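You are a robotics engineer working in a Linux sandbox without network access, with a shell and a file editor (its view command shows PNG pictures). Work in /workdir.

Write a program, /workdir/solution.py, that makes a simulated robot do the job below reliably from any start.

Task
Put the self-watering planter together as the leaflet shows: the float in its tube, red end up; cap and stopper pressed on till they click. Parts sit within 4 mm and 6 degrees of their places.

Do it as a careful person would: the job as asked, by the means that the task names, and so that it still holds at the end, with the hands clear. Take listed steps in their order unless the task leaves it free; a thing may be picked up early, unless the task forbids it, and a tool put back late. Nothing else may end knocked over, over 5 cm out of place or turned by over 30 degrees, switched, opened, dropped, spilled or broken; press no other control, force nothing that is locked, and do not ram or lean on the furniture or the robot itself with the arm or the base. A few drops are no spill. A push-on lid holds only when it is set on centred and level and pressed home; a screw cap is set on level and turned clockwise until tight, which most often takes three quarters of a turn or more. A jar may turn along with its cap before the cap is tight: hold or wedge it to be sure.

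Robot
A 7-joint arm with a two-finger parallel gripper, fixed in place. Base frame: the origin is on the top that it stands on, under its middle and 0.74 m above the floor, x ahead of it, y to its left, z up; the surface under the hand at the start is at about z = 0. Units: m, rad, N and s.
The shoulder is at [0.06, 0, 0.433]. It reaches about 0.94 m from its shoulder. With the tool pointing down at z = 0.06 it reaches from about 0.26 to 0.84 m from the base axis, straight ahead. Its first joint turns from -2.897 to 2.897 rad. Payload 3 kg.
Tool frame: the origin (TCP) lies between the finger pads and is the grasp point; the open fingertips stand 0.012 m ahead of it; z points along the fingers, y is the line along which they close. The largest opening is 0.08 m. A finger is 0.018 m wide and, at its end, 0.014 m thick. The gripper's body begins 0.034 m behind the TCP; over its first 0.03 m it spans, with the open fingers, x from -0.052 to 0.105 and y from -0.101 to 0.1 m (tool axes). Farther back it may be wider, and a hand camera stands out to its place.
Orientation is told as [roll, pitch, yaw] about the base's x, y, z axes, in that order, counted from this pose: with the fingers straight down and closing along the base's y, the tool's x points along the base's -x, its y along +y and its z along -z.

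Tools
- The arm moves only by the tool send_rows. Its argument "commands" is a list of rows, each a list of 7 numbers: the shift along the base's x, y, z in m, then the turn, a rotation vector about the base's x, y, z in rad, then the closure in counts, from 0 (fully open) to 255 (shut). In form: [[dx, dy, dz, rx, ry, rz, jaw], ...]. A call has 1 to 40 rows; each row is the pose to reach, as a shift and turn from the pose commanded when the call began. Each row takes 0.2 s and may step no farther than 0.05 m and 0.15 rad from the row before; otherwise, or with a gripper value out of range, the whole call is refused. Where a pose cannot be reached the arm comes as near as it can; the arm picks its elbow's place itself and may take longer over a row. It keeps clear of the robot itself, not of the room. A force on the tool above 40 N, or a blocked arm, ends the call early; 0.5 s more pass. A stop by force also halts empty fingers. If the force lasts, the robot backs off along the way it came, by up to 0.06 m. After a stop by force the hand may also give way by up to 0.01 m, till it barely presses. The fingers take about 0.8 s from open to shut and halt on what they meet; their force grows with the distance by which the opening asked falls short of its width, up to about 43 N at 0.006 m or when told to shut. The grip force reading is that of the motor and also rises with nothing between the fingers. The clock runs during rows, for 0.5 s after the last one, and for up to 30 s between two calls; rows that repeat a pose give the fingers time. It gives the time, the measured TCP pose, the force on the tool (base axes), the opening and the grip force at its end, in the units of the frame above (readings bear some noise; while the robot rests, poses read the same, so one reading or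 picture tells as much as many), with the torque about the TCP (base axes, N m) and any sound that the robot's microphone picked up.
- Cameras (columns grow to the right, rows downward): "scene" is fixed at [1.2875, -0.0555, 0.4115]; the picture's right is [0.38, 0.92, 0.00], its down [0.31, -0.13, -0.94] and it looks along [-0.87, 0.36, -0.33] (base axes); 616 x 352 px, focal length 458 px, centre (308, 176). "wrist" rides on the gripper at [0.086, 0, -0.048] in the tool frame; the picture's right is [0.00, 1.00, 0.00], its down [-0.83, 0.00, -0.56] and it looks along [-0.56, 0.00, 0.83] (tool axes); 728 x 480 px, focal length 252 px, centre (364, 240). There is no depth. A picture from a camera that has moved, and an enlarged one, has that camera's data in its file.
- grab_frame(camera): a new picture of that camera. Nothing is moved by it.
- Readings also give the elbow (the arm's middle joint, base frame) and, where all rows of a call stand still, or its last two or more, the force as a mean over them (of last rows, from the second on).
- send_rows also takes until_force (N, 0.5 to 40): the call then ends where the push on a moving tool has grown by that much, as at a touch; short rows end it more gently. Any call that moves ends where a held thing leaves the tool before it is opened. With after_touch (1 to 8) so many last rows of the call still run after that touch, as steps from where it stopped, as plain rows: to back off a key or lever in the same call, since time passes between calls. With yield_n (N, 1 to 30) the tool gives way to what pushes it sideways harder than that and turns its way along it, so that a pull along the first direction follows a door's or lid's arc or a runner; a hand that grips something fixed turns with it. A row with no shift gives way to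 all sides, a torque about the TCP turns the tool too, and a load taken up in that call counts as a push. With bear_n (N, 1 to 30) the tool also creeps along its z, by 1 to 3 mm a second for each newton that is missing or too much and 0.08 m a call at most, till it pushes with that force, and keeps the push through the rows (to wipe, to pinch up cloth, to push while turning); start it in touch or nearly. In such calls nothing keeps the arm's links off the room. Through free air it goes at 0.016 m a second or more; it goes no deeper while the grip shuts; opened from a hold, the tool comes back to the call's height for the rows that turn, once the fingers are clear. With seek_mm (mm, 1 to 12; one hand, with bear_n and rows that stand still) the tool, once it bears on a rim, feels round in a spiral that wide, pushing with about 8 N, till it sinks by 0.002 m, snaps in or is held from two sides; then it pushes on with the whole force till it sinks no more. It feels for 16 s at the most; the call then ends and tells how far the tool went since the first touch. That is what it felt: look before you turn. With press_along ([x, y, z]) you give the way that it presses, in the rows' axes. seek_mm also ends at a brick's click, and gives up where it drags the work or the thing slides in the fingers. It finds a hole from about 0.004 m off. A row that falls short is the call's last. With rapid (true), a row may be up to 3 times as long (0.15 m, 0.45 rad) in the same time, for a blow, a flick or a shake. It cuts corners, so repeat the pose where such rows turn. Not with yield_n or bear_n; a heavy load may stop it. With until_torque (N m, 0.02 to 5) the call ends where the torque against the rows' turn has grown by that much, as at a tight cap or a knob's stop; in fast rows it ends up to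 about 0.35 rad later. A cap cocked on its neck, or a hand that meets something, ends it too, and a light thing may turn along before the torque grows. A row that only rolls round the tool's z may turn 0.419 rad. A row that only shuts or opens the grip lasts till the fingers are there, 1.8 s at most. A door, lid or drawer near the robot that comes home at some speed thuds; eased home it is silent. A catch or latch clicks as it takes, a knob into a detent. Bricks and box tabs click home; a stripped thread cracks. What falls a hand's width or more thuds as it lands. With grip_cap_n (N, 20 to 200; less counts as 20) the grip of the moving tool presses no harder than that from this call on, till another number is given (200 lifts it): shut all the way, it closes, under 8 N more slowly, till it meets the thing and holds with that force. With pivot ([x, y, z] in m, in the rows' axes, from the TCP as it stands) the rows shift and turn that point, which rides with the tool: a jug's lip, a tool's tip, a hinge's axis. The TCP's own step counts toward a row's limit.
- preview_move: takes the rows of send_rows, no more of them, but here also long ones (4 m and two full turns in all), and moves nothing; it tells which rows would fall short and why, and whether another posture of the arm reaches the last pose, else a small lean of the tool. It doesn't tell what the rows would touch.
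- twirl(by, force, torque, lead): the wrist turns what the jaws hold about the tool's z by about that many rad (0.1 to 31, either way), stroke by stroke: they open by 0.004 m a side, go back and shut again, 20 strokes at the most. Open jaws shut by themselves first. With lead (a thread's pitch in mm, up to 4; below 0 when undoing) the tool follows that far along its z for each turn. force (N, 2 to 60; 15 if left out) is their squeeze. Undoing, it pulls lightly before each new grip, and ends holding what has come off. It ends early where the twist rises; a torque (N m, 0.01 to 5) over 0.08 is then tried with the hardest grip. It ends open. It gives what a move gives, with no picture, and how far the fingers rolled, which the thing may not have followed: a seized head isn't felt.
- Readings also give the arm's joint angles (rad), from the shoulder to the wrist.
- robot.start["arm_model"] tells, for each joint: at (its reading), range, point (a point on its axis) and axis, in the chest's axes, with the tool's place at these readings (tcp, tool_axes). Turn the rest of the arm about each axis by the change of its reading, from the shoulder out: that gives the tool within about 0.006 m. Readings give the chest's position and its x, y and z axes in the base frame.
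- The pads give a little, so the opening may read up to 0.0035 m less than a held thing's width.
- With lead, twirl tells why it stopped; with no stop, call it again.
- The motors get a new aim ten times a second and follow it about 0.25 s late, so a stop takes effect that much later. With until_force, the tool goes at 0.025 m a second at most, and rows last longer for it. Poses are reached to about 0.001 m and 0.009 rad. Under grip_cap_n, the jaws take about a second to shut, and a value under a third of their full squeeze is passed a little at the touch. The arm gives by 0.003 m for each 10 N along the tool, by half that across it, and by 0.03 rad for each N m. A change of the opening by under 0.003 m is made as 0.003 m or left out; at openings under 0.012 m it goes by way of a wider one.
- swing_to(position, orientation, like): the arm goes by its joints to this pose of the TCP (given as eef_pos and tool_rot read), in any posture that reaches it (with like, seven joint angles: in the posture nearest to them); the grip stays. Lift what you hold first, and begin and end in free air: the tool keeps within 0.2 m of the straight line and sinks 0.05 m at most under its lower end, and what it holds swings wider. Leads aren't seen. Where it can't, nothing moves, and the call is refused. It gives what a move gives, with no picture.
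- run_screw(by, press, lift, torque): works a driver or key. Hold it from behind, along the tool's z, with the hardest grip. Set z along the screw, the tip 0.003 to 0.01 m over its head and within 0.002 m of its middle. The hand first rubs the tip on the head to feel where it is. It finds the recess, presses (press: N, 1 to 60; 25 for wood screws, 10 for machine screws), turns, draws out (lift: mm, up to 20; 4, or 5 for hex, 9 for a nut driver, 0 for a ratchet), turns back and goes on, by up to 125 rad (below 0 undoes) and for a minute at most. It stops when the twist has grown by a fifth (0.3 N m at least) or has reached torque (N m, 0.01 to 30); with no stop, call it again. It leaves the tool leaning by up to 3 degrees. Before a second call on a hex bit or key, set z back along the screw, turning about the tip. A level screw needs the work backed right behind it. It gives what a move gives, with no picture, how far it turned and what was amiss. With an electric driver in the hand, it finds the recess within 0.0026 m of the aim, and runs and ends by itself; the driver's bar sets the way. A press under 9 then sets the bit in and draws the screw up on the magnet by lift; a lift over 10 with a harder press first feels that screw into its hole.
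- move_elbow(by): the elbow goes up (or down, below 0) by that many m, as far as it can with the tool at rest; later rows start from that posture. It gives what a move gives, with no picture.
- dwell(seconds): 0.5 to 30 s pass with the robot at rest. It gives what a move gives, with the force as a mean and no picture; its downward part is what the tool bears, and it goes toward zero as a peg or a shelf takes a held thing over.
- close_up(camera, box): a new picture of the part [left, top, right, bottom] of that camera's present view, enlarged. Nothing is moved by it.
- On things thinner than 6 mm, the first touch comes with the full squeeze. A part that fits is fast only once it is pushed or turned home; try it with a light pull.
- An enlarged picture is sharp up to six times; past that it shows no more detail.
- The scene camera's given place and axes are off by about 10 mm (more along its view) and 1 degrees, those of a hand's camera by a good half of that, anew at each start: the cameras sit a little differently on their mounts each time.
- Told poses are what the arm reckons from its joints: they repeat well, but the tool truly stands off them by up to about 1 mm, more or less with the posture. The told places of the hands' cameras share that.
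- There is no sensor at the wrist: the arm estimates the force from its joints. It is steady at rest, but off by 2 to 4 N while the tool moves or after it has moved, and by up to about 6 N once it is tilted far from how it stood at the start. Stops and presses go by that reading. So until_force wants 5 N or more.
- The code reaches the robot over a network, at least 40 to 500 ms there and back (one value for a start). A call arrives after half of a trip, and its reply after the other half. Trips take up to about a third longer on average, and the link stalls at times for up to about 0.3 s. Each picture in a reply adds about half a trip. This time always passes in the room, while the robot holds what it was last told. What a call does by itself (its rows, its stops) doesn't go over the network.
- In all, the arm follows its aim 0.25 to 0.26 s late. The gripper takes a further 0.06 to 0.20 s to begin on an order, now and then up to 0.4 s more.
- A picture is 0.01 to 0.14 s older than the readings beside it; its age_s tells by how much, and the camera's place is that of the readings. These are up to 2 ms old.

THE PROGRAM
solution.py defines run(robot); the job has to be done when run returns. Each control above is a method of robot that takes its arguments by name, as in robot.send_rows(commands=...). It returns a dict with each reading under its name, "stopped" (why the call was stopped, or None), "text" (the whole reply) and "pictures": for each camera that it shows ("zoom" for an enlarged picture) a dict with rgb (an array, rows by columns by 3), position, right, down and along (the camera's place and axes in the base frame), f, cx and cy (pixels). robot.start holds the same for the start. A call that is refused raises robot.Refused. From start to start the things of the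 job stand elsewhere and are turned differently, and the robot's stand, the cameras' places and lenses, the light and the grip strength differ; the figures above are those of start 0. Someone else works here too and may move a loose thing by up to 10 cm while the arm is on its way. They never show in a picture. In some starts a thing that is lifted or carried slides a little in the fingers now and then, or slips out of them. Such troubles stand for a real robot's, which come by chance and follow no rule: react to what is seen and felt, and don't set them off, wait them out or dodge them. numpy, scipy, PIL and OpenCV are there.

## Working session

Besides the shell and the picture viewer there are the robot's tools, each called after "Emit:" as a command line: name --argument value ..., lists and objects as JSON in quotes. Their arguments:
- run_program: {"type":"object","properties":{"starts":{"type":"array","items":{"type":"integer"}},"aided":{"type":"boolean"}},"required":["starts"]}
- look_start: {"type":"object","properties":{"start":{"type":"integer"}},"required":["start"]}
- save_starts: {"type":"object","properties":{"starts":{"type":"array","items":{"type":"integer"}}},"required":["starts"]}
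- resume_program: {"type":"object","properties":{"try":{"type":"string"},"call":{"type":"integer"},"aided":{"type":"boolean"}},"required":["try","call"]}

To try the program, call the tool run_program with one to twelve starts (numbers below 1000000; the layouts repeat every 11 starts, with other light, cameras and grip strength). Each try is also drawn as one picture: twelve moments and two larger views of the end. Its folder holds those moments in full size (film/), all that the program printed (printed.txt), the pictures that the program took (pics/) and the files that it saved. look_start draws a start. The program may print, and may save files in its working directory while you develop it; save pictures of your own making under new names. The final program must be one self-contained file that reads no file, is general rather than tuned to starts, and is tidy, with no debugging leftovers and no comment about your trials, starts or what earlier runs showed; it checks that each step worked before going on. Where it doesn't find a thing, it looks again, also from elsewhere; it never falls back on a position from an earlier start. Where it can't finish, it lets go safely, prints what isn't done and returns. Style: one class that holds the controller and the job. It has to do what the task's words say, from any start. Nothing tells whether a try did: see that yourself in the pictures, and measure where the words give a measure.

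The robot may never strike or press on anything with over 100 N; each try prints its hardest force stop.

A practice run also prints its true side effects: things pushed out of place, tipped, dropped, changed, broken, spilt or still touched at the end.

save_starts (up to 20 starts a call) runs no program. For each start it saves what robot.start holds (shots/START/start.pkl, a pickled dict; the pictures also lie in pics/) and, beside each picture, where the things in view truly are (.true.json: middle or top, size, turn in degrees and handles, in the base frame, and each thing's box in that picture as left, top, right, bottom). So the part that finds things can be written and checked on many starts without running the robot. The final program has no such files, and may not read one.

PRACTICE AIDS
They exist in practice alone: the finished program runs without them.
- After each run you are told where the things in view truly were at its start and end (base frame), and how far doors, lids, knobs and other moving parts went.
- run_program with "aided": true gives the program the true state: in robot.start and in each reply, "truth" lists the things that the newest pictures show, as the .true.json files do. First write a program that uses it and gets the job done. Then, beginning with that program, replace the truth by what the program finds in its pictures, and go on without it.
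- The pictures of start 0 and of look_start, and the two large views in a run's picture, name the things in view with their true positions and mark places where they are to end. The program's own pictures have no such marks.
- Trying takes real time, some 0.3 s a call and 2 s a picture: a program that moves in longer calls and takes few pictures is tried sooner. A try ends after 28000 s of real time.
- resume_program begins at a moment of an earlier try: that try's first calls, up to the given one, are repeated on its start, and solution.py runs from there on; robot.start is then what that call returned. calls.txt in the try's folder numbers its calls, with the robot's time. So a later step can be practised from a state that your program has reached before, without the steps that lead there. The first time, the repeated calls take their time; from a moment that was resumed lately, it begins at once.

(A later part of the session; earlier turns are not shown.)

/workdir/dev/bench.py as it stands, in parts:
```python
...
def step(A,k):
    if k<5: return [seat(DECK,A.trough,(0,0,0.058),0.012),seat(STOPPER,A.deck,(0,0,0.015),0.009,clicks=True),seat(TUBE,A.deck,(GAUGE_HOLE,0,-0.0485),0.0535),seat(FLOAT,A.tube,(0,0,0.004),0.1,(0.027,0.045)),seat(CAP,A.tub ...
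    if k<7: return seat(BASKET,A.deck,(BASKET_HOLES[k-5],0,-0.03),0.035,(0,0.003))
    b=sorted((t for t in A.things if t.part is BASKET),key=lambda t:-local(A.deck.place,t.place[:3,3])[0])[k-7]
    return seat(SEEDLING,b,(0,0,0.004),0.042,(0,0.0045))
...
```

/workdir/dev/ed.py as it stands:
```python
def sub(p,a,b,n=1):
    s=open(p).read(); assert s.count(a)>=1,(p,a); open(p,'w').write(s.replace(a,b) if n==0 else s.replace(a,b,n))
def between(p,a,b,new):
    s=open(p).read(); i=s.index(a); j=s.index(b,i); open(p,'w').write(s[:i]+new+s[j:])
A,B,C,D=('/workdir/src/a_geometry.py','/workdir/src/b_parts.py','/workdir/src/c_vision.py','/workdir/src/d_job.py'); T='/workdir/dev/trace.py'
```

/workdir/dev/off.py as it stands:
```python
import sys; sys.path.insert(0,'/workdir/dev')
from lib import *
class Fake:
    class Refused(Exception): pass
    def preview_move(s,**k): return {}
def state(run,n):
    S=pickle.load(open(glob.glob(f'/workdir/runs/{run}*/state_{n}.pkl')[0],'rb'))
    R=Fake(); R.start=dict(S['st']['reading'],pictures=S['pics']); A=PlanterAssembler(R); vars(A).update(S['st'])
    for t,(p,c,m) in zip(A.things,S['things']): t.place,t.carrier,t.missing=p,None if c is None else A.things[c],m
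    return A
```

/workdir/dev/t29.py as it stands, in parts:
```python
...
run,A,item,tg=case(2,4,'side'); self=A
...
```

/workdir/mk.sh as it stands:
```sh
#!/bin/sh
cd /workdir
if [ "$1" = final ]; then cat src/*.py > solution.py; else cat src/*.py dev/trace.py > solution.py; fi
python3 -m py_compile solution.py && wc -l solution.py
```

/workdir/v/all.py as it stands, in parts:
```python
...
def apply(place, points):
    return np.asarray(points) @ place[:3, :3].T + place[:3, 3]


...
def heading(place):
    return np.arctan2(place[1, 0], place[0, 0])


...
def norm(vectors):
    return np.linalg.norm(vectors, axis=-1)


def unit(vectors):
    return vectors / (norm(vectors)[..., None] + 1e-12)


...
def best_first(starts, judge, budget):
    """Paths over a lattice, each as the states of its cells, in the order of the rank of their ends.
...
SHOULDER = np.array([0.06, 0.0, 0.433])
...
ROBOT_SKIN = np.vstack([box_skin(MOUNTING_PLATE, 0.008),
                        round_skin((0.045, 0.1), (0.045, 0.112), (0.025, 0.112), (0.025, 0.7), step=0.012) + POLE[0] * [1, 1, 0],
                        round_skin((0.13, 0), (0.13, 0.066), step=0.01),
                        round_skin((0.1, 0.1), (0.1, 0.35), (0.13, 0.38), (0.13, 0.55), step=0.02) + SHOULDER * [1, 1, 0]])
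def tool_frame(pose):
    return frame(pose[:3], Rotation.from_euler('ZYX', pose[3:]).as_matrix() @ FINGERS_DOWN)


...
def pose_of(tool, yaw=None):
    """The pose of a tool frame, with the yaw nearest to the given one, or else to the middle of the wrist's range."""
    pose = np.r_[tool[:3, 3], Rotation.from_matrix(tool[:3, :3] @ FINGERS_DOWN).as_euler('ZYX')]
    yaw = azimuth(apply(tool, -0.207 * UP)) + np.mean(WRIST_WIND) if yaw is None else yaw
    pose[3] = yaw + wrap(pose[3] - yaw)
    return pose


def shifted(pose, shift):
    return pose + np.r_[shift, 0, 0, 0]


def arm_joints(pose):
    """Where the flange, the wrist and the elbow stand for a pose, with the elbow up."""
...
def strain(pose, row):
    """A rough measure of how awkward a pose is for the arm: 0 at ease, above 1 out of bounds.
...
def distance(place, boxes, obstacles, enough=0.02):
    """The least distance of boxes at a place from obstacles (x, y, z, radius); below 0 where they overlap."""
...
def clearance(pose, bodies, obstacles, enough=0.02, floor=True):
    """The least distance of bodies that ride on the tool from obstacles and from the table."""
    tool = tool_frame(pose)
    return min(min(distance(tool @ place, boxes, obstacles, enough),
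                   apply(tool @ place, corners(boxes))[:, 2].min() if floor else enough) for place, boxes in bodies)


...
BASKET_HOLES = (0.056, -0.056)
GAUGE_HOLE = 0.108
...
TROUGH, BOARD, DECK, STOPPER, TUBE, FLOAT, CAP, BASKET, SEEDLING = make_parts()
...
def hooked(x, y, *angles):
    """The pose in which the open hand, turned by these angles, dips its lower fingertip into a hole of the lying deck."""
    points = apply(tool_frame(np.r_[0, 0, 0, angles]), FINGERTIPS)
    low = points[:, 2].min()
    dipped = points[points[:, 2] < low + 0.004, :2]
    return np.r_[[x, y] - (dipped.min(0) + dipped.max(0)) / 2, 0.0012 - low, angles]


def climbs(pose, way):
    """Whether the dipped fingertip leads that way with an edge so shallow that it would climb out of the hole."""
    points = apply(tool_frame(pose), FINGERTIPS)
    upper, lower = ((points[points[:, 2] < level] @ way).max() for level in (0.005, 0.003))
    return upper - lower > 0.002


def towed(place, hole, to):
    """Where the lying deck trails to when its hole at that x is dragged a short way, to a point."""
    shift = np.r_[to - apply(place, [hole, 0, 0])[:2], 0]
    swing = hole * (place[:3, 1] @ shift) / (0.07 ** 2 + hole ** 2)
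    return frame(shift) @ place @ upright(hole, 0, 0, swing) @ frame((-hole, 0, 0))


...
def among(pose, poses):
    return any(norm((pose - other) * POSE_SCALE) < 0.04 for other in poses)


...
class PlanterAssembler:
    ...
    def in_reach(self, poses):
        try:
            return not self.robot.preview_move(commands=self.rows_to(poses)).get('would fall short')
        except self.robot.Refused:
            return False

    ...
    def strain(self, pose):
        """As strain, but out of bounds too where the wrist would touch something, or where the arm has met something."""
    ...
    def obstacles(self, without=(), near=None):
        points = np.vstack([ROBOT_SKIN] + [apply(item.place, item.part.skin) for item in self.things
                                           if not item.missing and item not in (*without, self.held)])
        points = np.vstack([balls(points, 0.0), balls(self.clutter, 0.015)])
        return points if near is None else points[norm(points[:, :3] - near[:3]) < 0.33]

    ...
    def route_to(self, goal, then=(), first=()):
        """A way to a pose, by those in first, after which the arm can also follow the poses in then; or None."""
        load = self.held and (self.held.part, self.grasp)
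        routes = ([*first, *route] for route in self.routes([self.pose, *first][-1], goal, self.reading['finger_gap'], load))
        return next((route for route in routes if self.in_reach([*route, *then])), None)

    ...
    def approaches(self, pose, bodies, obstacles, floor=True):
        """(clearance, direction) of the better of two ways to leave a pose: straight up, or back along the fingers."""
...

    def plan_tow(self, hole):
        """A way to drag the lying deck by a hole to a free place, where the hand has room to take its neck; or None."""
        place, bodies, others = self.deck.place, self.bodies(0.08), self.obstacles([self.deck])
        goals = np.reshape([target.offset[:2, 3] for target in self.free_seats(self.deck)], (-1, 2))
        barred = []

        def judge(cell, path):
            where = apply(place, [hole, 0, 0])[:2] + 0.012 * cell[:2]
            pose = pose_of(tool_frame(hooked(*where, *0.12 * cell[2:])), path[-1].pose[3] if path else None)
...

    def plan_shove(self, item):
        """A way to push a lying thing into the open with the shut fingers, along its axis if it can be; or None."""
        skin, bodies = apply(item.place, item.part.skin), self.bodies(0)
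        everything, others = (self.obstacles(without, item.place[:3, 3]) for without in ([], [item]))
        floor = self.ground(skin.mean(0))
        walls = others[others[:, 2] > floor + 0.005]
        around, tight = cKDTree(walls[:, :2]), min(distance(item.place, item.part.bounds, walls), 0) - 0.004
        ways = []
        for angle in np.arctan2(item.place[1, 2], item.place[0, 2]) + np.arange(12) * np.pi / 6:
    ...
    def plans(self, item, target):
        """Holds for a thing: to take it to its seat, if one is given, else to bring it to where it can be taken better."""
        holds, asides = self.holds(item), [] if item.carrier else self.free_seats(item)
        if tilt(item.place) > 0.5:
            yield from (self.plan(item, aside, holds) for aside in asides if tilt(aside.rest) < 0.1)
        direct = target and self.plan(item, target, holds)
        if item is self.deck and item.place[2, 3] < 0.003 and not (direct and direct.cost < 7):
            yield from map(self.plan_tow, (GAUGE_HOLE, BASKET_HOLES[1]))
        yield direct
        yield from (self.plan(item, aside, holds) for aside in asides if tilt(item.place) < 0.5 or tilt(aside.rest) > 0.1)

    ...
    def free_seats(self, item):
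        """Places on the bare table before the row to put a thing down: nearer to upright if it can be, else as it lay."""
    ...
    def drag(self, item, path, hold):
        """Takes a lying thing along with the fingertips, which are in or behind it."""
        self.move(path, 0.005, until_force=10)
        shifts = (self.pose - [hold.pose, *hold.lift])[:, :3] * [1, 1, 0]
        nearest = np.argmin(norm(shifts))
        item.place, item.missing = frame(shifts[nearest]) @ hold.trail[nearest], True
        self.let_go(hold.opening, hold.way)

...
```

```bash
cd /workdir/dev; cat > t43.py <<'E'
from off import *
A=state('034_start30',31)
np.set_printoptions(precision=2,suppress=True,linewidth=200)
r=A.plan_tow(GAUGE_HOLE)
tree=cKDTree(ROBOT_SKIN)
for i,p in enumerate(r.lift):
    f,w,e=arm_joints(p)
    if i%3==0: print(i,p,w,(tree.query([f,w,*np.linspace(w,e,5)[1:3]])[0]*1e3).round(),round(norm(w-SHOULDER),3),round(A.strain(p),2))
for p in np.array([[0.075,0.309,0.033,4.8,0.24,-0.36],[-0.081,0.32,0.038,4.32,0.24,-0.48],[0.206,0.381,0.038,4.56,0.24,-0.48]]):
    f,w,e=arm_joints(p)
    print(p,w,(tree.query([f,w,*np.linspace(w,e,5)[1:3]])[0]*1e3).round(),round(norm(w-SHOULDER),3),round(A.strain(p),2))
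E
python3 t43.py; grep -n "preview" ../runs/034_start30/trace.txt | head -3 | cut -c1-400;  grep -n "preview" ../runs/034_start41/trace.txt | head -30 | cut -c1-150
```

```text
0 [-0.21  0.31  0.04  4.44 -0.36 -0.48] [-0.06  0.27  0.21] [167. 116. 116. 115.] 0.374 0.43
3 [-0.21  0.31  0.04  4.56 -0.12 -0.48] [-0.08  0.23  0.2 ] [126.  83.  85.  88.] 0.354 0.72
6 [-0.19  0.3   0.04  4.56  0.   -0.48] [-0.06  0.21  0.2 ] [113.  87.  88.  90.] 0.336 0.69
9 [-0.17  0.31  0.04  4.56  0.12 -0.48] [-0.05  0.2   0.19] [107.  90.  89.  91.] 0.332 0.7
12 [-0.16  0.31  0.04  4.56  0.24 -0.6 ] [-0.03  0.17  0.17] [114.  72. 103. 104.] 0.325 0.64
15 [-0.12  0.31  0.04  4.56  0.24 -0.6 ] [-0.01  0.17  0.18] [114.  77. 111. 114.] 0.313 0.29
18 [-0.09  0.31  0.04  4.56  0.24 -0.6 ] [0.02 0.16 0.18] [114.  69. 103. 108.] 0.302 0
21 [-0.05  0.31  0.04  4.56  0.24 -0.6 ] [0.05 0.16 0.19] [114.  65.  99. 104.] 0.294 0
24 [-0.01  0.31  0.04  4.56  0.24 -0.6 ] [0.07 0.16 0.19] [114.  65.  99. 103.] 0.29 0
27 [ 0.02  0.31  0.04  4.56  0.24 -0.6 ] [0.1  0.17 0.2 ] [114.  71. 102. 104.] 0.288 0.22
30 [ 0.06  0.31  0.04  4.56  0.24 -0.6 ] [0.13 0.17 0.21] [116.  83. 109. 107.] 0.291 0.46
33 [ 0.09  0.31  0.04  4.56  0.24 -0.6 ] [0.16 0.17 0.21] [127.  99. 116. 112.] 0.298 0.67
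36 [ 0.13  0.31  0.04  4.56  0.24 -0.6 ] [0.19 0.17 0.21] [146. 119. 124. 119.] 0.309 0.85
39 [ 0.15  0.31  0.04  4.56  0.12 -0.6 ] [0.22 0.2  0.23] [173. 146. 140. 132.] 0.328 0.89
42 [ 0.18  0.31  0.04  4.44  0.12 -0.6 ] [0.23 0.19 0.22] [184. 151. 145. 136.] 0.334 0.78
45 [ 0.19  0.33  0.04  4.44  0.   -0.6 ] [0.26 0.23 0.23] [210. 170. 170. 154.] 0.362 0.74
[ 0.07  0.31  0.03  4.8   0.24 -0.36] [0.12 0.19 0.22] [133.  97. 111. 109.] 0.293 0.74
[-0.08  0.32  0.04  4.32  0.24 -0.48] [0.   0.16 0.18] [120.  75. 108. 112.] 0.309 0.16
[ 0.21  0.38  0.04  4.56  0.24 -0.48] [0.24 0.25 0.22] [216. 156. 184. 163.] 0.378 0.85
47:   #32 preview 18 rows: row 11, 12, 13, 14, 15, 16, 17 (row 11: the arm would meet the robot's body; short by 0.006 m and 0.017 rad; another posture of th
48:   #33 preview 15 rows: row 2, 3, 4, 5, 6, 7, 8, 9 (row 2: joint 1, 7 at its end (1 is at the shoulder); short by 0.108 m and 0.96 rad; another posture of
49:   #34 preview 20 rows: row 13, 14, 15, 16, 17, 18, 19 (row 13: the arm would meet the robot's body; short by 0.006 m and 0.017 rad; another posture of th
45:   #31 preview 18 rows: row 12 (row 12: the arm would meet the robot's body; short by 0.009 m and 0.0 rad; another posture of the arm reaches the l
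46:   #32 preview 15 rows: row 2, 3, 4, 5, 6, 7, 8, 9, 10 (row 2: joint 1, 7 at its end (1 is at the shoulder); short by 0.104 m and 0.908 rad; anothe
47:   #33 preview 20 rows: row 14 (row 14: the arm would meet the robot's body; short by 0.009 m and 0.0 rad; another posture of the arm reaches the l
48:   #34 preview 18 rows: row 12 (row 12: the arm would meet the robot's body; short by 0.009 m and 0.0 rad; another posture of the arm reaches the l
49:   #35 preview 15 rows: row 2, 3, 4, 5, 6, 7, 8, 9 (row 2: joint 7 at its end (1 is at the shoulder); short by 0.066 m and 0.593 rad; another postu
50:   #36 preview 20 rows: row 14 (row 14: the arm would meet the robot's body; short by 0.009 m and 0.0 rad; another posture of the arm reaches the l
51:   #37 preview 19 rows: row 12 (row 12: the arm would meet the robot's body; short by 0.009 m and 0.0 rad; another posture of the arm reaches the l
52:   #38 preview 16 rows: row 2, 3, 4, 5, 6, 7, 8, 9, 10 (row 2: joint 1, 7 at its end (1 is at the shoulder); short by 0.104 m and 0.908 rad; anothe
53:   #39 preview 21 rows: row 14 (row 14: the arm would meet the robot's body; short by 0.009 m and 0.0 rad; another posture of the arm reaches the l
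54:   #40 preview 19 rows: row 12 (row 12: the arm would meet the robot's body; short by 0.009 m and 0.0 rad; another posture of the arm reaches the l
55:   #41 preview 16 rows: row 2, 3, 4, 5, 6, 7, 8, 9 (row 2: joint 7 at its end (1 is at the shoulder); short by 0.066 m and 0.593 rad; another postu
56:   #42 preview 21 rows: row 14 (row 14: the arm would meet the robot's body; short by 0.009 m and 0.0 rad; another posture of the arm reaches the l
57:   #43 preview 19 rows: row 12 (row 12: the arm would meet the robot's body; short by 0.009 m and 0.0 rad; another posture of the arm reaches the l
58:   #44 preview 16 rows: row 2, 3, 4, 5, 6, 7, 8, 9, 10 (row 2: joint 1, 7 at its end (1 is at the shoulder); short by 0.104 m and 0.908 rad; anothe
59:   #45 preview 21 rows: row 14 (row 14: the arm would meet the robot's body; short by 0.009 m and 0.0 rad; another posture of the arm reaches the l
60:   #46 preview 19 rows: row 12 (row 12: the arm would meet the robot's body; short by 0.009 m and 0.0 rad; another posture of the arm reaches the l
61:   #47 preview 16 rows: row 2, 3, 4, 5, 6, 7, 8, 9 (row 2: joint 7 at its end (1 is at the shoulder); short by 0.066 m and 0.593 rad; another postu
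62:   #48 preview 21 rows: row 14 (row 14: the arm would meet the robot's body; short by 0.009 m and 0.0 rad; another posture of the arm reaches the l
63:   #49 preview 19 rows: row 12 (row 12: the arm would meet the robot's body; short by 0.009 m and 0.0 rad; another posture of the arm reaches the l
64:   #50 preview 16 rows: row 2, 3, 4, 5, 6, 7, 8, 9, 10 (row 2: joint 1, 7 at its end (1 is at the shoulder); short by 0.104 m and 0.908 rad; anothe
65:   #51 preview 21 rows: row 14 (row 14: the arm would meet the robot's body; short by 0.009 m and 0.0 rad; another posture of the arm reaches the l
66:   #52 preview 19 rows: row 12 (row 12: the arm would meet the robot's body; short by 0.009 m and 0.0 rad; another posture of the arm reaches the l
67:   #53 preview 16 rows: row 2, 3, 4, 5, 6, 7, 8, 9 (row 2: joint 7 at its end (1 is at the shoulder); short by 0.066 m and 0.593 rad; another postu
68:   #54 preview 21 rows: row 14 (row 14: the arm would meet the robot's body; short by 0.009 m and 0.0 rad; another posture of the arm reaches the l
69:   #55 preview 19 rows: row 12, 19 (row 12: the arm would meet the robot's body; short by 0.009 m and 0.0 rad; another posture of the arm reaches t
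70:   #56 preview 16 rows: row 2, 3, 4, 5, 6, 7, 8, 9, 10 (row 2: joint 1, 7 at its end (1 is at the shoulder); short by 0.104 m and 0.908 rad; anothe
71:   #57 preview 21 rows: row 14, 21 (row 14: the arm would meet the robot's body; short by 0.009 m and 0.0 rad; another posture of the arm reaches t
72:   #58 preview 19 rows: row 12, 19 (row 12: the arm would meet the robot's body; short by 0.009 m and 0.0 rad; another posture of the arm reaches t
73:   #59 preview 16 rows: row 2, 3, 4, 5, 6, 7, 8, 9 (row 2: joint 7 at its end (1 is at the shoulder); short by 0.066 m and 0.593 rad; another postu
74:   #60 preview 21 rows: row 14, 21 (row 14: the arm would meet the robot's body; short by 0.009 m and 0.0 rad; another posture of the arm reaches t
```

```bash
cd /workdir/dev; cat > t44.py <<'E'
from off import *
self=state(sys.argv[1],int(sys.argv[2]))
np.set_printoptions(precision=2,suppress=True,linewidth=200)
tree=cKDTree(ROBOT_SKIN)
place, bodies, others = self.deck.place, self.bodies(0.08), self.obstacles([self.deck])
goals = np.reshape([target.offset[:2, 3] for target in self.free_seats(self.deck)], (-1, 2))
import collections
for hole in (GAUGE_HOLE,0.056):
  why=collections.Counter()
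  def judge(cell, path):
    where = apply(place, [hole, 0, 0])[:2] + 0.012 * cell[:2]
    pose = pose_of(tool_frame(hooked(*where, *0.12 * cell[2:])), path[-1].pose[3] if path else None)
    deck = towed(path[-1].deck if path else place, hole, where)
    if not 0.3 < abs(pose[5]) < 0.65: why['roll']+=1; return None
    if self.strain(pose) > 0.9: why['strain']+=1; return None
    wr=tree.query(arm_joints(pose)[1])[0]
    if wr<float(sys.argv[3]): why['wrist']+=1; return None
    if clearance(pose, bodies, others[:0]) < 0.001: why['floor']+=1; return None
    if path and climbs(pose, unit(np.r_[where - path[-1].where, 0])): why['climb']+=1; return None
    room = clearance(pose, bodies, others, floor=False) if path else self.approaches(pose, bodies, others, False)[0]
    if room < 0.007: why['room']+=1; return None
    if distance(deck, DECK.bounds, others) < -0.006: why['deck']+=1; return None
    left = norm(goals - where).min(initial=9)
    return left - 2 * room, SimpleNamespace(pose=pose, where=where, deck=deck, done=left < 0.04,left=left,wr=wr)
  for sector,rolls in itertools.product(range(4),((-5,-4,-3),(3,4,5))):
    starts = list(itertools.product([0], [0], range(13*sector,13*sector+13), range(-4, 5), rolls))
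    t=time.time(); best=None; n=0; why.clear()
    for path in best_first(starts,judge,4000):
        n+=1
        if best is None or path[-1].left<best[-1].left: best=path
        if path[-1].done: break
    print(hole,sector,rolls,n,'%.0fs'%(time.time()-t),best and (len(best),best[0].pose,best[-1].pose,round(best[-1].left,3),round(min(s.wr for s in best),3)),dict(why),flush=True)
E
python3 t44.py 034_start30 31 0.08
```

```text
0.108 0 (-5, -4, -3) 766 13s (13, array([-0.15,  0.27,  0.04,  0.6 ,  0.48, -0.6 ]), array([-0.11,  0.27,  0.04,  0.36,  0.  , -0.6 ]), np.float64(0.367), 0.117) {'strain': 645, 'room': 1228, 'climb': 831, 'roll': 468, 'floor': 15}
0.108 0 (3, 4, 5) 173 4s (11, array([-0.21,  0.32,  0.04,  1.08,  0.24,  0.6 ]), array([-0.17,  0.35,  0.03,  0.96,  0.12,  0.36]), np.float64(0.377), 0.083) {'strain': 253, 'wrist': 190, 'room': 266, 'climb': 301, 'roll': 113}
0.108 1 (-5, -4, -3) 0 0s None {'strain': 346, 'wrist': 5}
0.108 1 (3, 4, 5) 792 14s (11, array([-0.2 ,  0.26,  0.04,  2.76,  0.24,  0.6 ]), array([-0.15,  0.28,  0.04,  3.24,  0.  ,  0.6 ]), np.float64(0.401), 0.136) {'strain': 488, 'room': 1260, 'wrist': 54, 'climb': 812, 'roll': 513}
0.108 2 (-5, -4, -3) 635 13s (26, array([-0.22,  0.31,  0.04,  4.44, -0.36, -0.48]), array([-0.08,  0.27,  0.04,  5.28,  0.12, -0.6 ]), np.float64(0.298), 0.081) {'strain': 340, 'room': 1313, 'wrist': 211, 'climb': 820, 'roll': 395, 'floor': 108}
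0.108 2 (3, 4, 5) 0 1s None {'strain': 240, 'room': 111}
0.108 3 (-5, -4, -3) 233 7s (24, array([-0.22,  0.3 ,  0.03,  4.68, -0.24, -0.36]), array([-0.08,  0.27,  0.04,  5.28,  0.12, -0.6 ]), np.float64(0.298), 0.082) {'strain': 216, 'wrist': 139, 'room': 695, 'roll': 139, 'climb': 247}
0.108 3 (3, 4, 5) 0 0s None {'strain': 351}
0.056 0 (-5, -4, -3) 0 0s None {'strain': 303, 'room': 40, 'wrist': 8}
0.056 0 (3, 4, 5) 313 6s (23, array([-0.24,  0.26,  0.04,  1.44,  0.48,  0.48]), array([-0.16,  0.34,  0.04,  0.96,  0.  ,  0.48]), np.float64(0.374), 0.083) {'wrist': 291, 'strain': 331, 'room': 542, 'roll': 194, 'climb': 506}
0.056 1 (-5, -4, -3) 0 0s None {'strain': 351}
0.056 1 (3, 4, 5) 0 1s None {'strain': 265, 'wrist': 27, 'room': 59}
0.056 2 (-5, -4, -3) 714 13s (30, array([-0.24,  0.26,  0.03,  4.56, -0.48, -0.36]), array([-0.09,  0.27,  0.04,  5.28,  0.12, -0.6 ]), np.float64(0.308), 0.089) {'strain': 387, 'wrist': 186, 'room': 1197, 'floor': 140, 'roll': 448, 'climb': 872}
0.056 2 (3, 4, 5) 0 0s None {'strain': 294, 'room': 47, 'wrist': 10}
0.056 3 (-5, -4, -3) 725 13s (31, array([-0.24,  0.26,  0.04,  4.68, -0.48, -0.6 ]), array([-0.09,  0.27,  0.04,  5.28,  0.12, -0.6 ]), np.float64(0.308), 0.102) {'strain': 352, 'room': 1171, 'wrist': 229, 'roll': 460, 'climb': 825, 'floor': 99}
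0.056 3 (3, 4, 5) 0 0s None {'strain': 351}
```

```bash
cd /workdir; grep -v "off \[\|preview" runs/033_start30/trace.txt | sed -n '/STEP/,$p' | cut -c1-210 | head -70; echo; grep -v "off \[\|preview" runs/027_start8/trace.txt | sed -n '/STEP/,$p' | cut -c1-210 | head -60
```

```text
STEP #27 deck
plan #27 0.0s ('deck', None)
plan_tow #31 29.1s (array([-0.219,  0.315,  0.038,  4.44 , -0.36 , -0.48 ]), 51, array([ 0.16 ,  0.352,  0.033,  4.68 ,  0.24 , -0.36 ]), [0.108, 0, 0])
   #32 t76 send_ [-0.014  0.395  0.243] [-2.1  0.4  0. ] gap 0.0801 F [0.8, 0.9, 0.9] q [ 1.2 -0.1  0.5  2.8 -1.1  0.2 -1.4]    
   #33 t81 send_ [-0.22   0.316  0.092] [-1.84 -0.36 -0.48] gap 0.0801 F [-0.4, 0.0, 1.1] q [ 1.   1.   0.8  2.5 -1.1  0.1 -1.7]    
refresh #34 0.2s (True, 'deck@[-0.225  0.197  0.012] err[ 0.6  0.4 -0.1] dyaw-0.3 tilt0.0/0')
   #35 t83 send_ [-0.219  0.315  0.094] [-1.84 -0.36 -0.48] gap 0.0801 F [-0.1, 0.2, 0.7] q [ 1.   1.   0.8  2.5 -1.1  0.1 -1.7]    
   #36 t87 send_ [-0.218  0.315  0.038] [-1.84 -0.36 -0.48] gap 0.0801 F [1.4, -0.8, 2.4] q [ 1.1  1.1  0.6  2.4 -1.2 -0.  -1.7] 7   
   #37 t88 send_ [-0.219  0.302  0.04 ] [-1.85 -0.36 -0.47] gap 0.0792 F [-1.9, 0.3, 7.3] q [ 1.2  1.   0.5  2.4 -1.2 -0.1 -1.6] 10  row 5: touch 
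   #38 t89 send_ [-0.219  0.302  0.04 ] [-1.85 -0.36 -0.48] gap 0.0795 F [-2.2, -0.8, 6.9] q [ 1.2  1.   0.5  2.4 -1.2 -0.1 -1.6]    
   #39 t91 send_ [-0.219  0.302  0.103] [-1.85 -0.36 -0.48] gap 0.0801 F [-0.3, 0.8, 0.2] q [ 1.   1.   0.8  2.5 -1.2  0.  -1.6]    
drag #39 0.0s deck@[-0.28   0.276  0.012] err[-54.4  79.   -0.1] dyaw-49.9 tilt0.0/0
pick #39 30.1s (True, 'deck', 'drag')
   #40 t92 send_ [-0.219  0.302  0.103] [-1.85 -0.36 -0.48] gap 0.0801 F [-0.3, 0.8, 0.2] q [ 1.   1.   0.8  2.5 -1.2  0.  -1.6]    
   #42 t97 send_ [-0.197  0.359  0.198] [-2.36 -0.4  -0.  ] gap 0.0801 F [-0.1, -0.5, 1.1] q [ 0.7  0.8  1.2  2.5 -0.7  0.7 -1.4]    
locate 1 1 0.98 [-0.224  0.196  0.013] 0
find #43 4.1s (True, 'deck@[-0.224  0.196  0.013] err[0.8 0.7 0.8] dyaw0.0 tilt0.0/0')
plan #43 0.0s ('deck', None)
plan_tow #44 24.7s (array([-0.216,  0.314,  0.033,  4.32 , -0.24 , -0.36 ]), 61, array([ 0.166,  0.384,  0.033,  4.68 ,  0.24 , -0.36 ]), [0.108, 0, 0])
   #45 t127 send_ [-0.197  0.359  0.198] [-2.36 -0.4  -0.  ] gap 0.0801 F [-0.1, -0.5, 1.1] q [ 0.7  0.8  1.2  2.5 -0.7  0.7 -1.4]    
   #46 t131 send_ [-0.216  0.313  0.089] [-1.96 -0.24 -0.36] gap 0.0801 F [-0.7, -0.1, 1.1] q [ 1.4  0.8  0.4  2.4 -1.5 -0.2 -1.1]    
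refresh #47 0.2s (True, 'deck@[-0.224  0.197  0.013] err[1.1 1.7 0.8] dyaw0.0 tilt0.0/0')
   #48 t132 send_ [-0.215  0.315  0.088] [-1.96 -0.24 -0.36] gap 0.0801 F [-0.5, 0.4, 1.0] q [ 1.4  0.8  0.4  2.4 -1.5 -0.2 -1.1]    
   #49 t136 send_ [-0.215  0.315  0.033] [-1.96 -0.24 -0.35] gap 0.0798 F [-0.9, -0.1, 1.6] q [ 1.3  1.   0.5  2.3 -1.9  0.  -0.8] 7   
   #50 t141 send_ [-0.193  0.291  0.033] [-1.72 -0.22 -0.36] gap 0.0798 F [0.6, 0.2, 4.4] q [ 1.6  0.9  0.2  2.3 -1.8 -0.3 -1. ] 10  row 18: touch 
   #51 t141 send_ [-0.194  0.292  0.033] [-1.72 -0.23 -0.36] gap 0.0798 F [0.3, 0.1, 5.1] q [ 1.6  0.9  0.2  2.3 -1.8 -0.3 -1. ]    
   #52 t144 send_ [-0.194  0.292  0.097] [-1.72 -0.23 -0.37] gap 0.0801 F [0.1, 1.5, -1.5] q [ 1.8  0.7  0.   2.3 -1.9 -0.4 -0.7]    
drag #52 0.0s deck@[-0.254  0.265  0.013] err[-29.3  69.9   0.8] dyaw-46.3 tilt0.0/0
pick #52 29.8s (True, 'deck', 'drag')
   #53 t144 send_ [-0.194  0.292  0.097] [-1.72 -0.23 -0.37] gap 0.0801 F [0.0, 1.5, -1.6] q [ 1.8  0.7  0.   2.3 -1.9 -0.4 -0.7]    
   #73 t156 send_ [-0.181  0.308  0.229] [-1.57 -0.12 -0.28] gap 0.0801 F [-1.1, -0.4, 0.7] q [ 1.6  0.4  0.4  2.2 -2.9 -0.6  0.2]    
   #78 t163 send_ [-0.207  0.336  0.198] [-3.14 -0.4   0.  ] gap 0.0801 F [0.1, 0.3, 1.4] q [ 1.8  0.4  0.2  2.3 -2.3 -0.4  1.2]    
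locate 1 1 0.88 [-0.217  0.193  0.013] 0
find #79 8.7s (True, 'deck@[-0.217  0.193  0.013] err[0.8 1.6 0.7] dyaw180.0 tilt0.0/0')
plan #79 0.0s ('deck', None)
plan_tow #79 2.2s None
plan_tow #79 3.3s None
plan #79 0.0s ('deck', None)
plan #79 0.0s ('deck', None)
pick #79 14.9s (False, 'deck', '')
plan_shove #79 6.2s None
pick #79 6.2s (False, 'deck', '')
plan #79 0.0s ('deck', None)
plan_tow #79 2.1s None
plan_tow #79 3.3s None
plan #79 0.0s ('deck', None)
plan #79 0.0s ('deck', None)
pick #79 6.1s (False, 'deck', '')
plan_shove #79 6.5s None
pick #79 6.5s (False, 'deck', '')

STEP #27 deck
plan #27 0.2s ('deck', None)
plan_tow #30 15.2s (array([-0.222,  0.316,  0.033,  4.32 , -0.24 , -0.36 ]), 56, array([ 0.196,  0.391,  0.033,  4.56 ,  0.36 , -0.36 ]), 0.108)
   #31 t62 send_ [-0.012  0.394  0.243] [-2.1  0.4 -0. ] gap 0.0799 F [-0.4, 1.3, 0.1] q [ 0.9 -0.1  0.7  2.8 -1.1  0.2 -1.5]    
   #32 t66 send_ [-0.223  0.316  0.088] [-1.96 -0.25 -0.36] gap 0.0799 F [-1.8, 0.9, 1.6] q [ 1.1  0.9  0.7  2.4 -1.6  0.1 -1.1]    
refresh #33 0.0s ['deck']
   #34 t68 send_ [-0.221  0.315  0.088] [-1.96 -0.24 -0.36] gap 0.0799 F [-2.3, 1.4, 0.4] q [ 1.1  0.9  0.7  2.4 -1.6  0.1 -1.1]    
   #35 t71 send_ [-0.222  0.316  0.033] [-1.96 -0.24 -0.36] gap 0.0799 F [-1.8, 1.1, 1.1] q [ 1.1  1.1  0.6  2.3 -1.9  0.1 -0.9] 7   
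   #36 t80 send_ [-0.152  0.278  0.032] [-1.48  0.   -0.36] gap 0.0799 F [-2.4, 1.4, -0.1] q [ 1.1  1.   0.6  2.4 -2.2  0.1 -1.1] 10   
   #37 t88 send_ [-0.079  0.305  0.035] [-1.48  0.24 -0.35] gap 0.0799 F [-0.6, -0.2, -0.5] q [ 0.7  1.   0.7  2.5 -2.6  0.3 -1.1] 10  row 35: touch 
tow #37 0.0s deck@[0.136 0.355 0.012] err[362.  158.2   0. ] dyaw-47.1 tilt0.0/0
   #38 t89 send_ [-0.079  0.305  0.035] [-1.48  0.24 -0.35] gap 0.0799 F [-0.6, -0.2, -0.6] q [ 0.7  1.   0.7  2.5 -2.6  0.3 -1.1]    
   #39 t90 send_ [-0.079  0.305  0.09 ] [-1.49  0.23 -0.35] gap 0.0799 F [-1.2, 0.2, -0.2] q [ 0.6  0.9  0.8  2.6 -2.5  0.2 -1.1]    
   #43 t98 send_ [0.082 0.385 0.222] [2.62 0.4  0.  ] gap 0.0799 F [-2.9, -1.3, 0.8] q [ 0.6  0.1  1.   2.6 -0.6  0.8 -0.5]    
   #46 t105 send_ [-0.033  0.319  0.188] [-2.09 -0.   -0.  ] gap 0.0799 F [-0.6, 0.3, -0.1] q [ 0.1  1.   1.5  2.8 -1.5  1.  -1.4]    
   #50 t111 send_ [0.177 0.314 0.223] [ 2.35  0.4  -0.  ] gap 0.0799 F [-0.5, 0.6, 0.7] q [-0.4  0.7  1.6  2.7 -1.2  1.2 -0.1]    
   #53 t114 send_ [0.191 0.497 0.223] [ 2.36  0.4  -0.  ] gap 0.0799 F [-2.6, -0.8, 1.5] q [ 0.3  0.8  1.2  2.1 -1.1  1.4 -0.2]    
   #56 t118 send_ [0.006 0.309 0.223] [2.1 0.4 0. ] gap 0.0799 F [-1.4, 0.6, 0.6] q [ 0.1  0.7  1.6  2.7 -0.9  1.2  0.4]    
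   #59 t125 send_ [-0.046  0.277  0.223] [-2.17 -0.37  0.  ] gap 0.0799 F [-1.3, 0.4, 0.0] q [-0.1  0.8  1.6  2.8 -0.8  0.9 -1.8]    
   #60 t126 send_ [-0.049  0.276  0.169] [-2.1 -0.4  0. ] gap 0.0799 F [-2.9, 1.3, 0.3] q [ 0.2  0.8  1.3  2.8 -0.9  0.8 -1.8]    
find #61 2.7s (True, 'deck@[-0.087  0.212  0.012] err[ 0.2 -1.3  0. ] dyaw-0.1 tilt0.0/0')
plan #61 2.6s ('deck', None)
plan_tow #63 11.5s (array([-0.081,  0.32 ,  0.038,  4.32 ,  0.24 , -0.48 ]), 32, array([ 0.206,  0.381,  0.038,  4.56 ,  0.24 , -0.48 ]), 0.108)
   #64 t142 send_ [-0.049  0.276  0.169] [-2.1 -0.4  0. ] gap 0.0799 F [-3.0, 1.3, 0.2] q [ 0.2  0.8  1.3  2.8 -0.9  0.8 -1.8]    
   #65 t147 send_ [-0.081  0.32   0.093] [-1.96  0.24 -0.48] gap 0.0799 F [-0.6, 1.1, 0.0] q [ 0.4  1.   0.9  2.7 -2.7  0.5 -0.7]    
refresh #66 0.0s ['deck']
   #67 t148 send_ [-0.08   0.32   0.094] [-1.96  0.24 -0.48] gap 0.0799 F [-1.5, 0.4, -0.4] q [ 0.4  1.   0.9  2.7 -2.7  0.5 -0.7]    
   #68 t152 send_ [-0.081  0.32   0.038] [-1.96  0.24 -0.48] gap 0.0799 F [-0.8, -0.1, 0.8] q [ 0.5  1.2  0.8  2.6 -2.8  0.5 -0.7] 7   
   #69 t161 send_ [0.082 0.309 0.039] [-1.72  0.24 -0.48] gap 0.0797 F [-3.4, 1.1, 3.7] q [ 0.2  1.1  0.6  2.4 -2.5  0.  -1.6] 10   
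   #70 t170 send_ [0.183 0.353 0.039] [-1.72  0.24 -0.47] gap 0.0797 F [-1.7, -1.7, 6.3] q [ 0.4  1.   0.3  2.2 -2.4 -0.3 -1.6] 10   
   #71 t174 send_ [0.207 0.381 0.039] [-1.73  0.24 -0.48] gap 0.0797 F [-1.2, -1.7, 6.6] q [ 0.5  1.   0.3  2.  -2.3 -0.4 -1.5] 10   
tow #71 0.0s deck@[0.154 0.326 0.012] err[241.4 112.7   0. ] dyaw-33.9 tilt0.0/0
   #72 t174 send_ [0.207 0.381 0.039] [-1.73  0.24 -0.48] gap 0.0797 F [-1.1, -1.7, 6.6] q [ 0.5  1.   0.3  2.  -2.3 -0.4 -1.5]    
   #73 t176 send_ [0.206 0.381 0.092] [-1.73  0.24 -0.49] gap 0.0799 F [-1.5, 1.6, -1.8] q [ 0.6  0.8  0.2  2.1 -2.4 -0.5 -1.5]    
   #105 t187 send_ [0.064 0.377 0.206] [2.62 0.6  0.  ] gap 0.0799 F [-1.4, -0.2, 1.3] q [ 0.6  0.4  1.2  2.5 -0.9  1.2 -0.2]    
   #108 t193 send_ [0.182 0.325 0.184] [ 1.04  0.21 -0.  ] gap 0.0799 F [-1.4, 0.9, 1.5] q [-0.   0.2  1.2  2.7 -0.3  0.6  0.4]    
find #109 3.3s (True, 'deck@[0.169 0.301 0.012] err[ 0.8 -0.2 -0.2] dyaw0.4 tilt0.0/0')
plan #110 8.7s ('deck', (array([0.169, 0.301, 0.019, 1.613, 0.   , 0.   ]), 0.048, array([0., 0., 1.]), np.float64(1.5)))
   #111 t203 send_ [0.182 0.325 0.184] [ 1.04  0.21 -0.  ] gap 0.048 F [-1.3, 1.0, 1.6] q [-0.   0.2  1.2  2.7 -0.3  0.6  0.4]    
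   #112 t207 send_ [0.168 0.3   0.074] [ 1.62 -0.01  0.  ] gap 0.048 F [-2.2, -1.1, 0.0] q [ 0.5  0.6  0.4  2.6 -1.7  0.2  0.9]    
refresh #113 0.0s ['deck']
   #114 t208 send_ [0.169 0.301 0.074] [1.61 0.   0.  ] gap 0.048 F [-2.1, -0.9, 0.3] q [ 0.5  0.6  0.4  2.6 -1.6  0.2  0.9]    
   #115 t212 send_ [0.169 0.301 0.02 ] [ 1.61  0.   -0.  ] gap 0.048 F [-0.9, -0.4, 1.2] q [ 0.5  0.8  0.4  2.5 -1.9  0.3  1.1] 7   
between_fingers #116 0.1s (np.True_, 'deck@[0.168 0.301 0.012] err[ 0.4 -0.1 -0.2] dyaw0.3 tilt0.0/0')
   #117 t214 send_ [0.169 0.301 0.02 ] [ 1.61  0.   -0.  ] gap 0.0287 F [-0.7, -0.5, 1.1] q [ 0.5  0.8  0.4  2.5 -1.9  0.3  1.1]    
   #118 t218 send_ [0.168 0.346 0.118] [1.61 0.   0.  ] gap 0.0287 F [-2.1, -1.2, -1.2] q [ 0.4  0.5  0.6  2.7 -1.2  0.3  0.5]    
pick #118 44.6s (True, 'deck', '')
   #120 t221 send_ [0.017 0.446 0.114] [ 1.27 -0.    0.  ] gap 0.0287 F [-1.7, 0.2, -0.8] q [ 0.9  0.6  0.6  2.4 -1.   0.4  1.1]    
sight_load #121 0.0s ('deck@[0.017 0.446 0.107] err[ 0.2 -0.6  0.1] dyaw-0.0 tilt0.3/0', np.float64(0.98))
sight_planter #121 0.0s (np.True_, 'trough@[0.016 0.447 0.035] err[ 0.4 -1.9  0. ] dyaw0.0 tilt0.0/0')
   #122 t224 send_ [0.015 0.447 0.093] [ 1.27  0.   -0.01] gap 0.0287 F [-1.6, -0.1, -0.2] q [ 0.9  0.6  0.6  2.4 -1.1  0.4  1.2]    
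   #123 t226 send_ [0.016 0.448 0.078] [1.27 0.   0.  ] gap 0.0287 F [-2.1, 0.2, 2.0] q [ 1.   0.7  0.5  2.4 -1.1  0.4  1.2] 6  row 11: touch 
lower #123 0.0s (True, 'deck', array([0.2, 0.5, 0.9]), 0, array([ 1.27,  0.  , -0.  ]))
   #124 t227 send_ [0.016 0.448 0.078] [ 1.27  0.   -0.  ] gap 0.0377 F [-1.6, 0.3, 2.1] q [ 1.   0.7  0.5  2.4 -1.1  0.4  1.2]    
   #125 t229 send_ [0.016 0.447 0.148] [ 1.27  0.   -0.  ] gap 0.0377 F [-1.1, 0.1, -1.0] q [ 0.8  0.5  0.8  2.5 -0.9  0.4  1. ]    
insert #125 0.2s (True, 'deck')
inspect #126 0.1s (True, 'deck@[0.016 0.448 0.071] err[ 0.3 -0.2  0.8] dyaw-0.2 tilt0.0/0', array([0.3, 0.7, 0.8]))
STEP #126 stopper
plan #127 8.3s ('stopper', (array([ 0.354,  0.685,  0.034,  2.225, -0.32 ,  0.   ]), 0.049, array([ 0.191, -0.25 ,  0.949]), np.float64(3.13)))
   #128 t239 send_ [0.016 0.447 0.148] [ 1.27  0.   -0.  ] gap 0.0487 F [-1.2, 0.1, -1.1] q [ 0.8  0.5  0.8  2.5 -0.9  0.4  1. ]    
```

```bash
cd /workdir/dev; python3 - <<'E'
s=open('t44.py').read()
s=s.replace("for hole in (GAUGE_HOLE,0.056):","for stage in range(3):\n  hole=GAUGE_HOLE; allb=[]")
s=s.replace("    print(hole,sector","    if best: allb.append(best)\n    if best: print(hole,sector")
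s+="  b=min(allb,key=lambda p:p[-1].left); place=b[-1].deck; print('deck',place[:2,3],heading(place))\n  if b[-1].done: break\n"
open('t45.py','w').write(s)
E
(python3 t45.py 034_start30 31 0.08 > /tmp/a.txt &) ; python3 t45.py 034_start30 31 0.072 | cut -c1-150; sleep 20; echo; cut -c1-150 /tmp/a.txt
```

```text
0.108 0 (-5, -4, -3) 766 13s (13, array([-0.15,  0.27,  0.04,  0.6 ,  0.48, -0.6 ]), array([-0.11,  0.27,  0.04,  0.36,  0.  , -0.6 ]), np.float64(0.3
0.108 0 (3, 4, 5) 305 6s (12, array([-0.21,  0.32,  0.04,  1.08,  0.24,  0.6 ]), array([-0.17,  0.34,  0.03,  0.96,  0.  ,  0.36]), np.float64(0.377),
0.108 1 (3, 4, 5) 791 14s (11, array([-0.2 ,  0.26,  0.04,  2.76,  0.24,  0.6 ]), array([-0.15,  0.28,  0.04,  3.24,  0.  ,  0.6 ]), np.float64(0.401)
0.108 2 (-5, -4, -3) 168 6s (53, array([-0.22,  0.31,  0.04,  4.44, -0.36, -0.48]), array([ 0.18,  0.34,  0.03,  4.56,  0.  , -0.36]), np.float64(0.03
0.108 3 (-5, -4, -3) 179 7s (53, array([-0.22,  0.3 ,  0.03,  4.68, -0.24, -0.36]), array([ 0.18,  0.34,  0.03,  4.56,  0.  , -0.36]), np.float64(0.03
deck [0.12 0.31] 0.24186517528343926

0.108 0 (-5, -4, -3) 766 13s (13, array([-0.15,  0.27,  0.04,  0.6 ,  0.48, -0.6 ]), array([-0.11,  0.27,  0.04,  0.36,  0.  , -0.6 ]), np.float64(0.3
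0.108 0 (3, 4, 5) 173 4s (11, array([-0.21,  0.32,  0.04,  1.08,  0.24,  0.6 ]), array([-0.17,  0.35,  0.03,  0.96,  0.12,  0.36]), np.float64(0.377),
0.108 1 (3, 4, 5) 792 14s (11, array([-0.2 ,  0.26,  0.04,  2.76,  0.24,  0.6 ]), array([-0.15,  0.28,  0.04,  3.24,  0.  ,  0.6 ]), np.float64(0.401)
0.108 2 (-5, -4, -3) 635 14s (26, array([-0.22,  0.31,  0.04,  4.44, -0.36, -0.48]), array([-0.08,  0.27,  0.04,  5.28,  0.12, -0.6 ]), np.float64(0.2
0.108 3 (-5, -4, -3) 233 7s (24, array([-0.22,  0.3 ,  0.03,  4.68, -0.24, -0.36]), array([-0.08,  0.27,  0.04,  5.28,  0.12, -0.6 ]), np.float64(0.29
deck [-0.14  0.24] 0.5201845671994068
0.108 2 (-5, -4, -3) 84 4s (44, array([-0.09,  0.3 ,  0.03,  4.56,  0.12, -0.36]), array([ 0.19,  0.34,  0.04,  4.44,  0.12, -0.6 ]), np.float64(0.037
```

```bash
cd /workdir; python3 - <<'E'
exec(open('dev/ed.py').read())
between(D,"    def plan_tow(self, hole):","    def plan_shove",'''    def tow_paths(self, hole):
        """Ways to drag the lying deck by a hole toward a free place, first those that leave the least of the way."""
        place, bodies, others = self.deck.place, self.bodies(0.08), self.obstacles([self.deck])
        goals = np.reshape([target.offset[:2, 3] for target in self.free_seats(self.deck)], (-1, 2))
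        robot_skin = cKDTree(ROBOT_SKIN)

        def judge(cell, path):
            where = apply(place, [hole, 0, 0])[:2] + 0.012 * cell[:2]
            pose = pose_of(tool_frame(hooked(*where, *0.12 * cell[2:])), path[-1].pose[3] if path else None)
            deck = towed(path[-1].deck if path else place, hole, where)
            if not 0.3 < abs(pose[5]) < 0.65 or self.strain(pose) > 0.9 or clearance(pose, bodies, others[:0]) < 0.001:
                return None
            if robot_skin.query(arm_joints(pose)[1])[0] < 0.074 or path and climbs(pose, unit(np.r_[where - path[-1].where, 0])):
                return None
            room = clearance(pose, bodies, others, floor=False) if path else self.approaches(pose, bodies, others, False)[0]
            if room < 0.007 or distance(deck, DECK.bounds, others) < -0.006:
                return None
            left = norm(goals - where).min(initial=9)
            return left - 2 * room, SimpleNamespace(pose=pose, where=where, deck=deck, left=left)

        starts, paths = itertools.product([0], [0], range(52), range(-3, 4), (-5, -4, -3, 3, 4, 5)), []
        for path in best_first(starts, judge, 15000):
            paths.append(path)
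            if path[-1].left < 0.04:
                break
        return sorted((path for path in paths if path[0].left - path[-1].left > 0.03), key=lambda path: path[-1].left)

    def plan_tow(self, hole):
        """The farthest way that the arm can drag the deck toward where the hand has room to take its neck; or None."""
        bodies, others, barred = self.bodies(0.08), self.obstacles([self.deck]), []
        for path in self.tow_paths(hole):
            pose, *drag = (step.pose for step in path)
            if len(barred) > 15 or any(among(step.pose, barred) for step in path):
                continue
            (_, way), (room, back) = (self.approaches(at, bodies, others, False) for at in (pose, drag[-1]))
            if room < 0.007:
                continue
            hover, stages = shifted(pose, 0.055 * way), [pose, *drag[::4], drag[-1]]
            route = self.route_to(hover, stages)
            if route:
                return SimpleNamespace(pose=pose, hover=hover, route=route, lift=drag, way=back, opening=0.08, target=None,
                                       spot=[hole, 0, 0], trail=[step.deck for step in path], whole=path[-1].left < 0.04)
            route = self.route_to(hover, [pose])
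            barred.append(next((stage for count, stage in enumerate(stages, 1)
                                if not (route and self.in_reach(route + stages[:count]))), pose))
        return None

''')
sub(D,'''        if item is self.deck and item.place[2, 3] < 0.003 and not (direct and direct.cost < 7):
            yield from map(self.plan_tow, (GAUGE_HOLE, BASKET_HOLES[1]))
        yield direct
''','''        tows = []
        if item is self.deck and item.place[2, 3] < 0.003 and not (direct and direct.cost < 7):
            for tow in filter(None, map(self.plan_tow, (GAUGE_HOLE, BASKET_HOLES[1]))):
                yield tow if tow.whole else tows.append(tow)
        yield from (direct, *tows)
''')
E
python3 - <<'E'
exec(open('/workdir/dev/ed.py').read())
sub(D,'''        tows = []
        if item is self.deck and item.place[2, 3] < 0.003 and not (direct and direct.cost < 7):
            for tow in filter(None, map(self.plan_tow, (GAUGE_HOLE, BASKET_HOLES[1]))):
                yield tow if tow.whole else tows.append(tow)
        yield from (direct, *tows)
''','''        cramped = item is self.deck and item.place[2, 3] < 0.003 and not (direct and direct.cost < 7)
        whole, partial = itertools.tee(filter(None, map(self.plan_tow, (GAUGE_HOLE, BASKET_HOLES[1]) if cramped else ())))
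        yield from (tow for tow in whole if tow.whole)
        yield direct
        yield from partial
''')
E
./mk.sh; cat dev/resume.txt; cat dev/drops.txt; ls dev/exp.py
```

```text
2053 solution.py
/workdir/runs/034_start30/state_31.pkl
{}ls: cannot access 'dev/exp.py': No such file or directory
```

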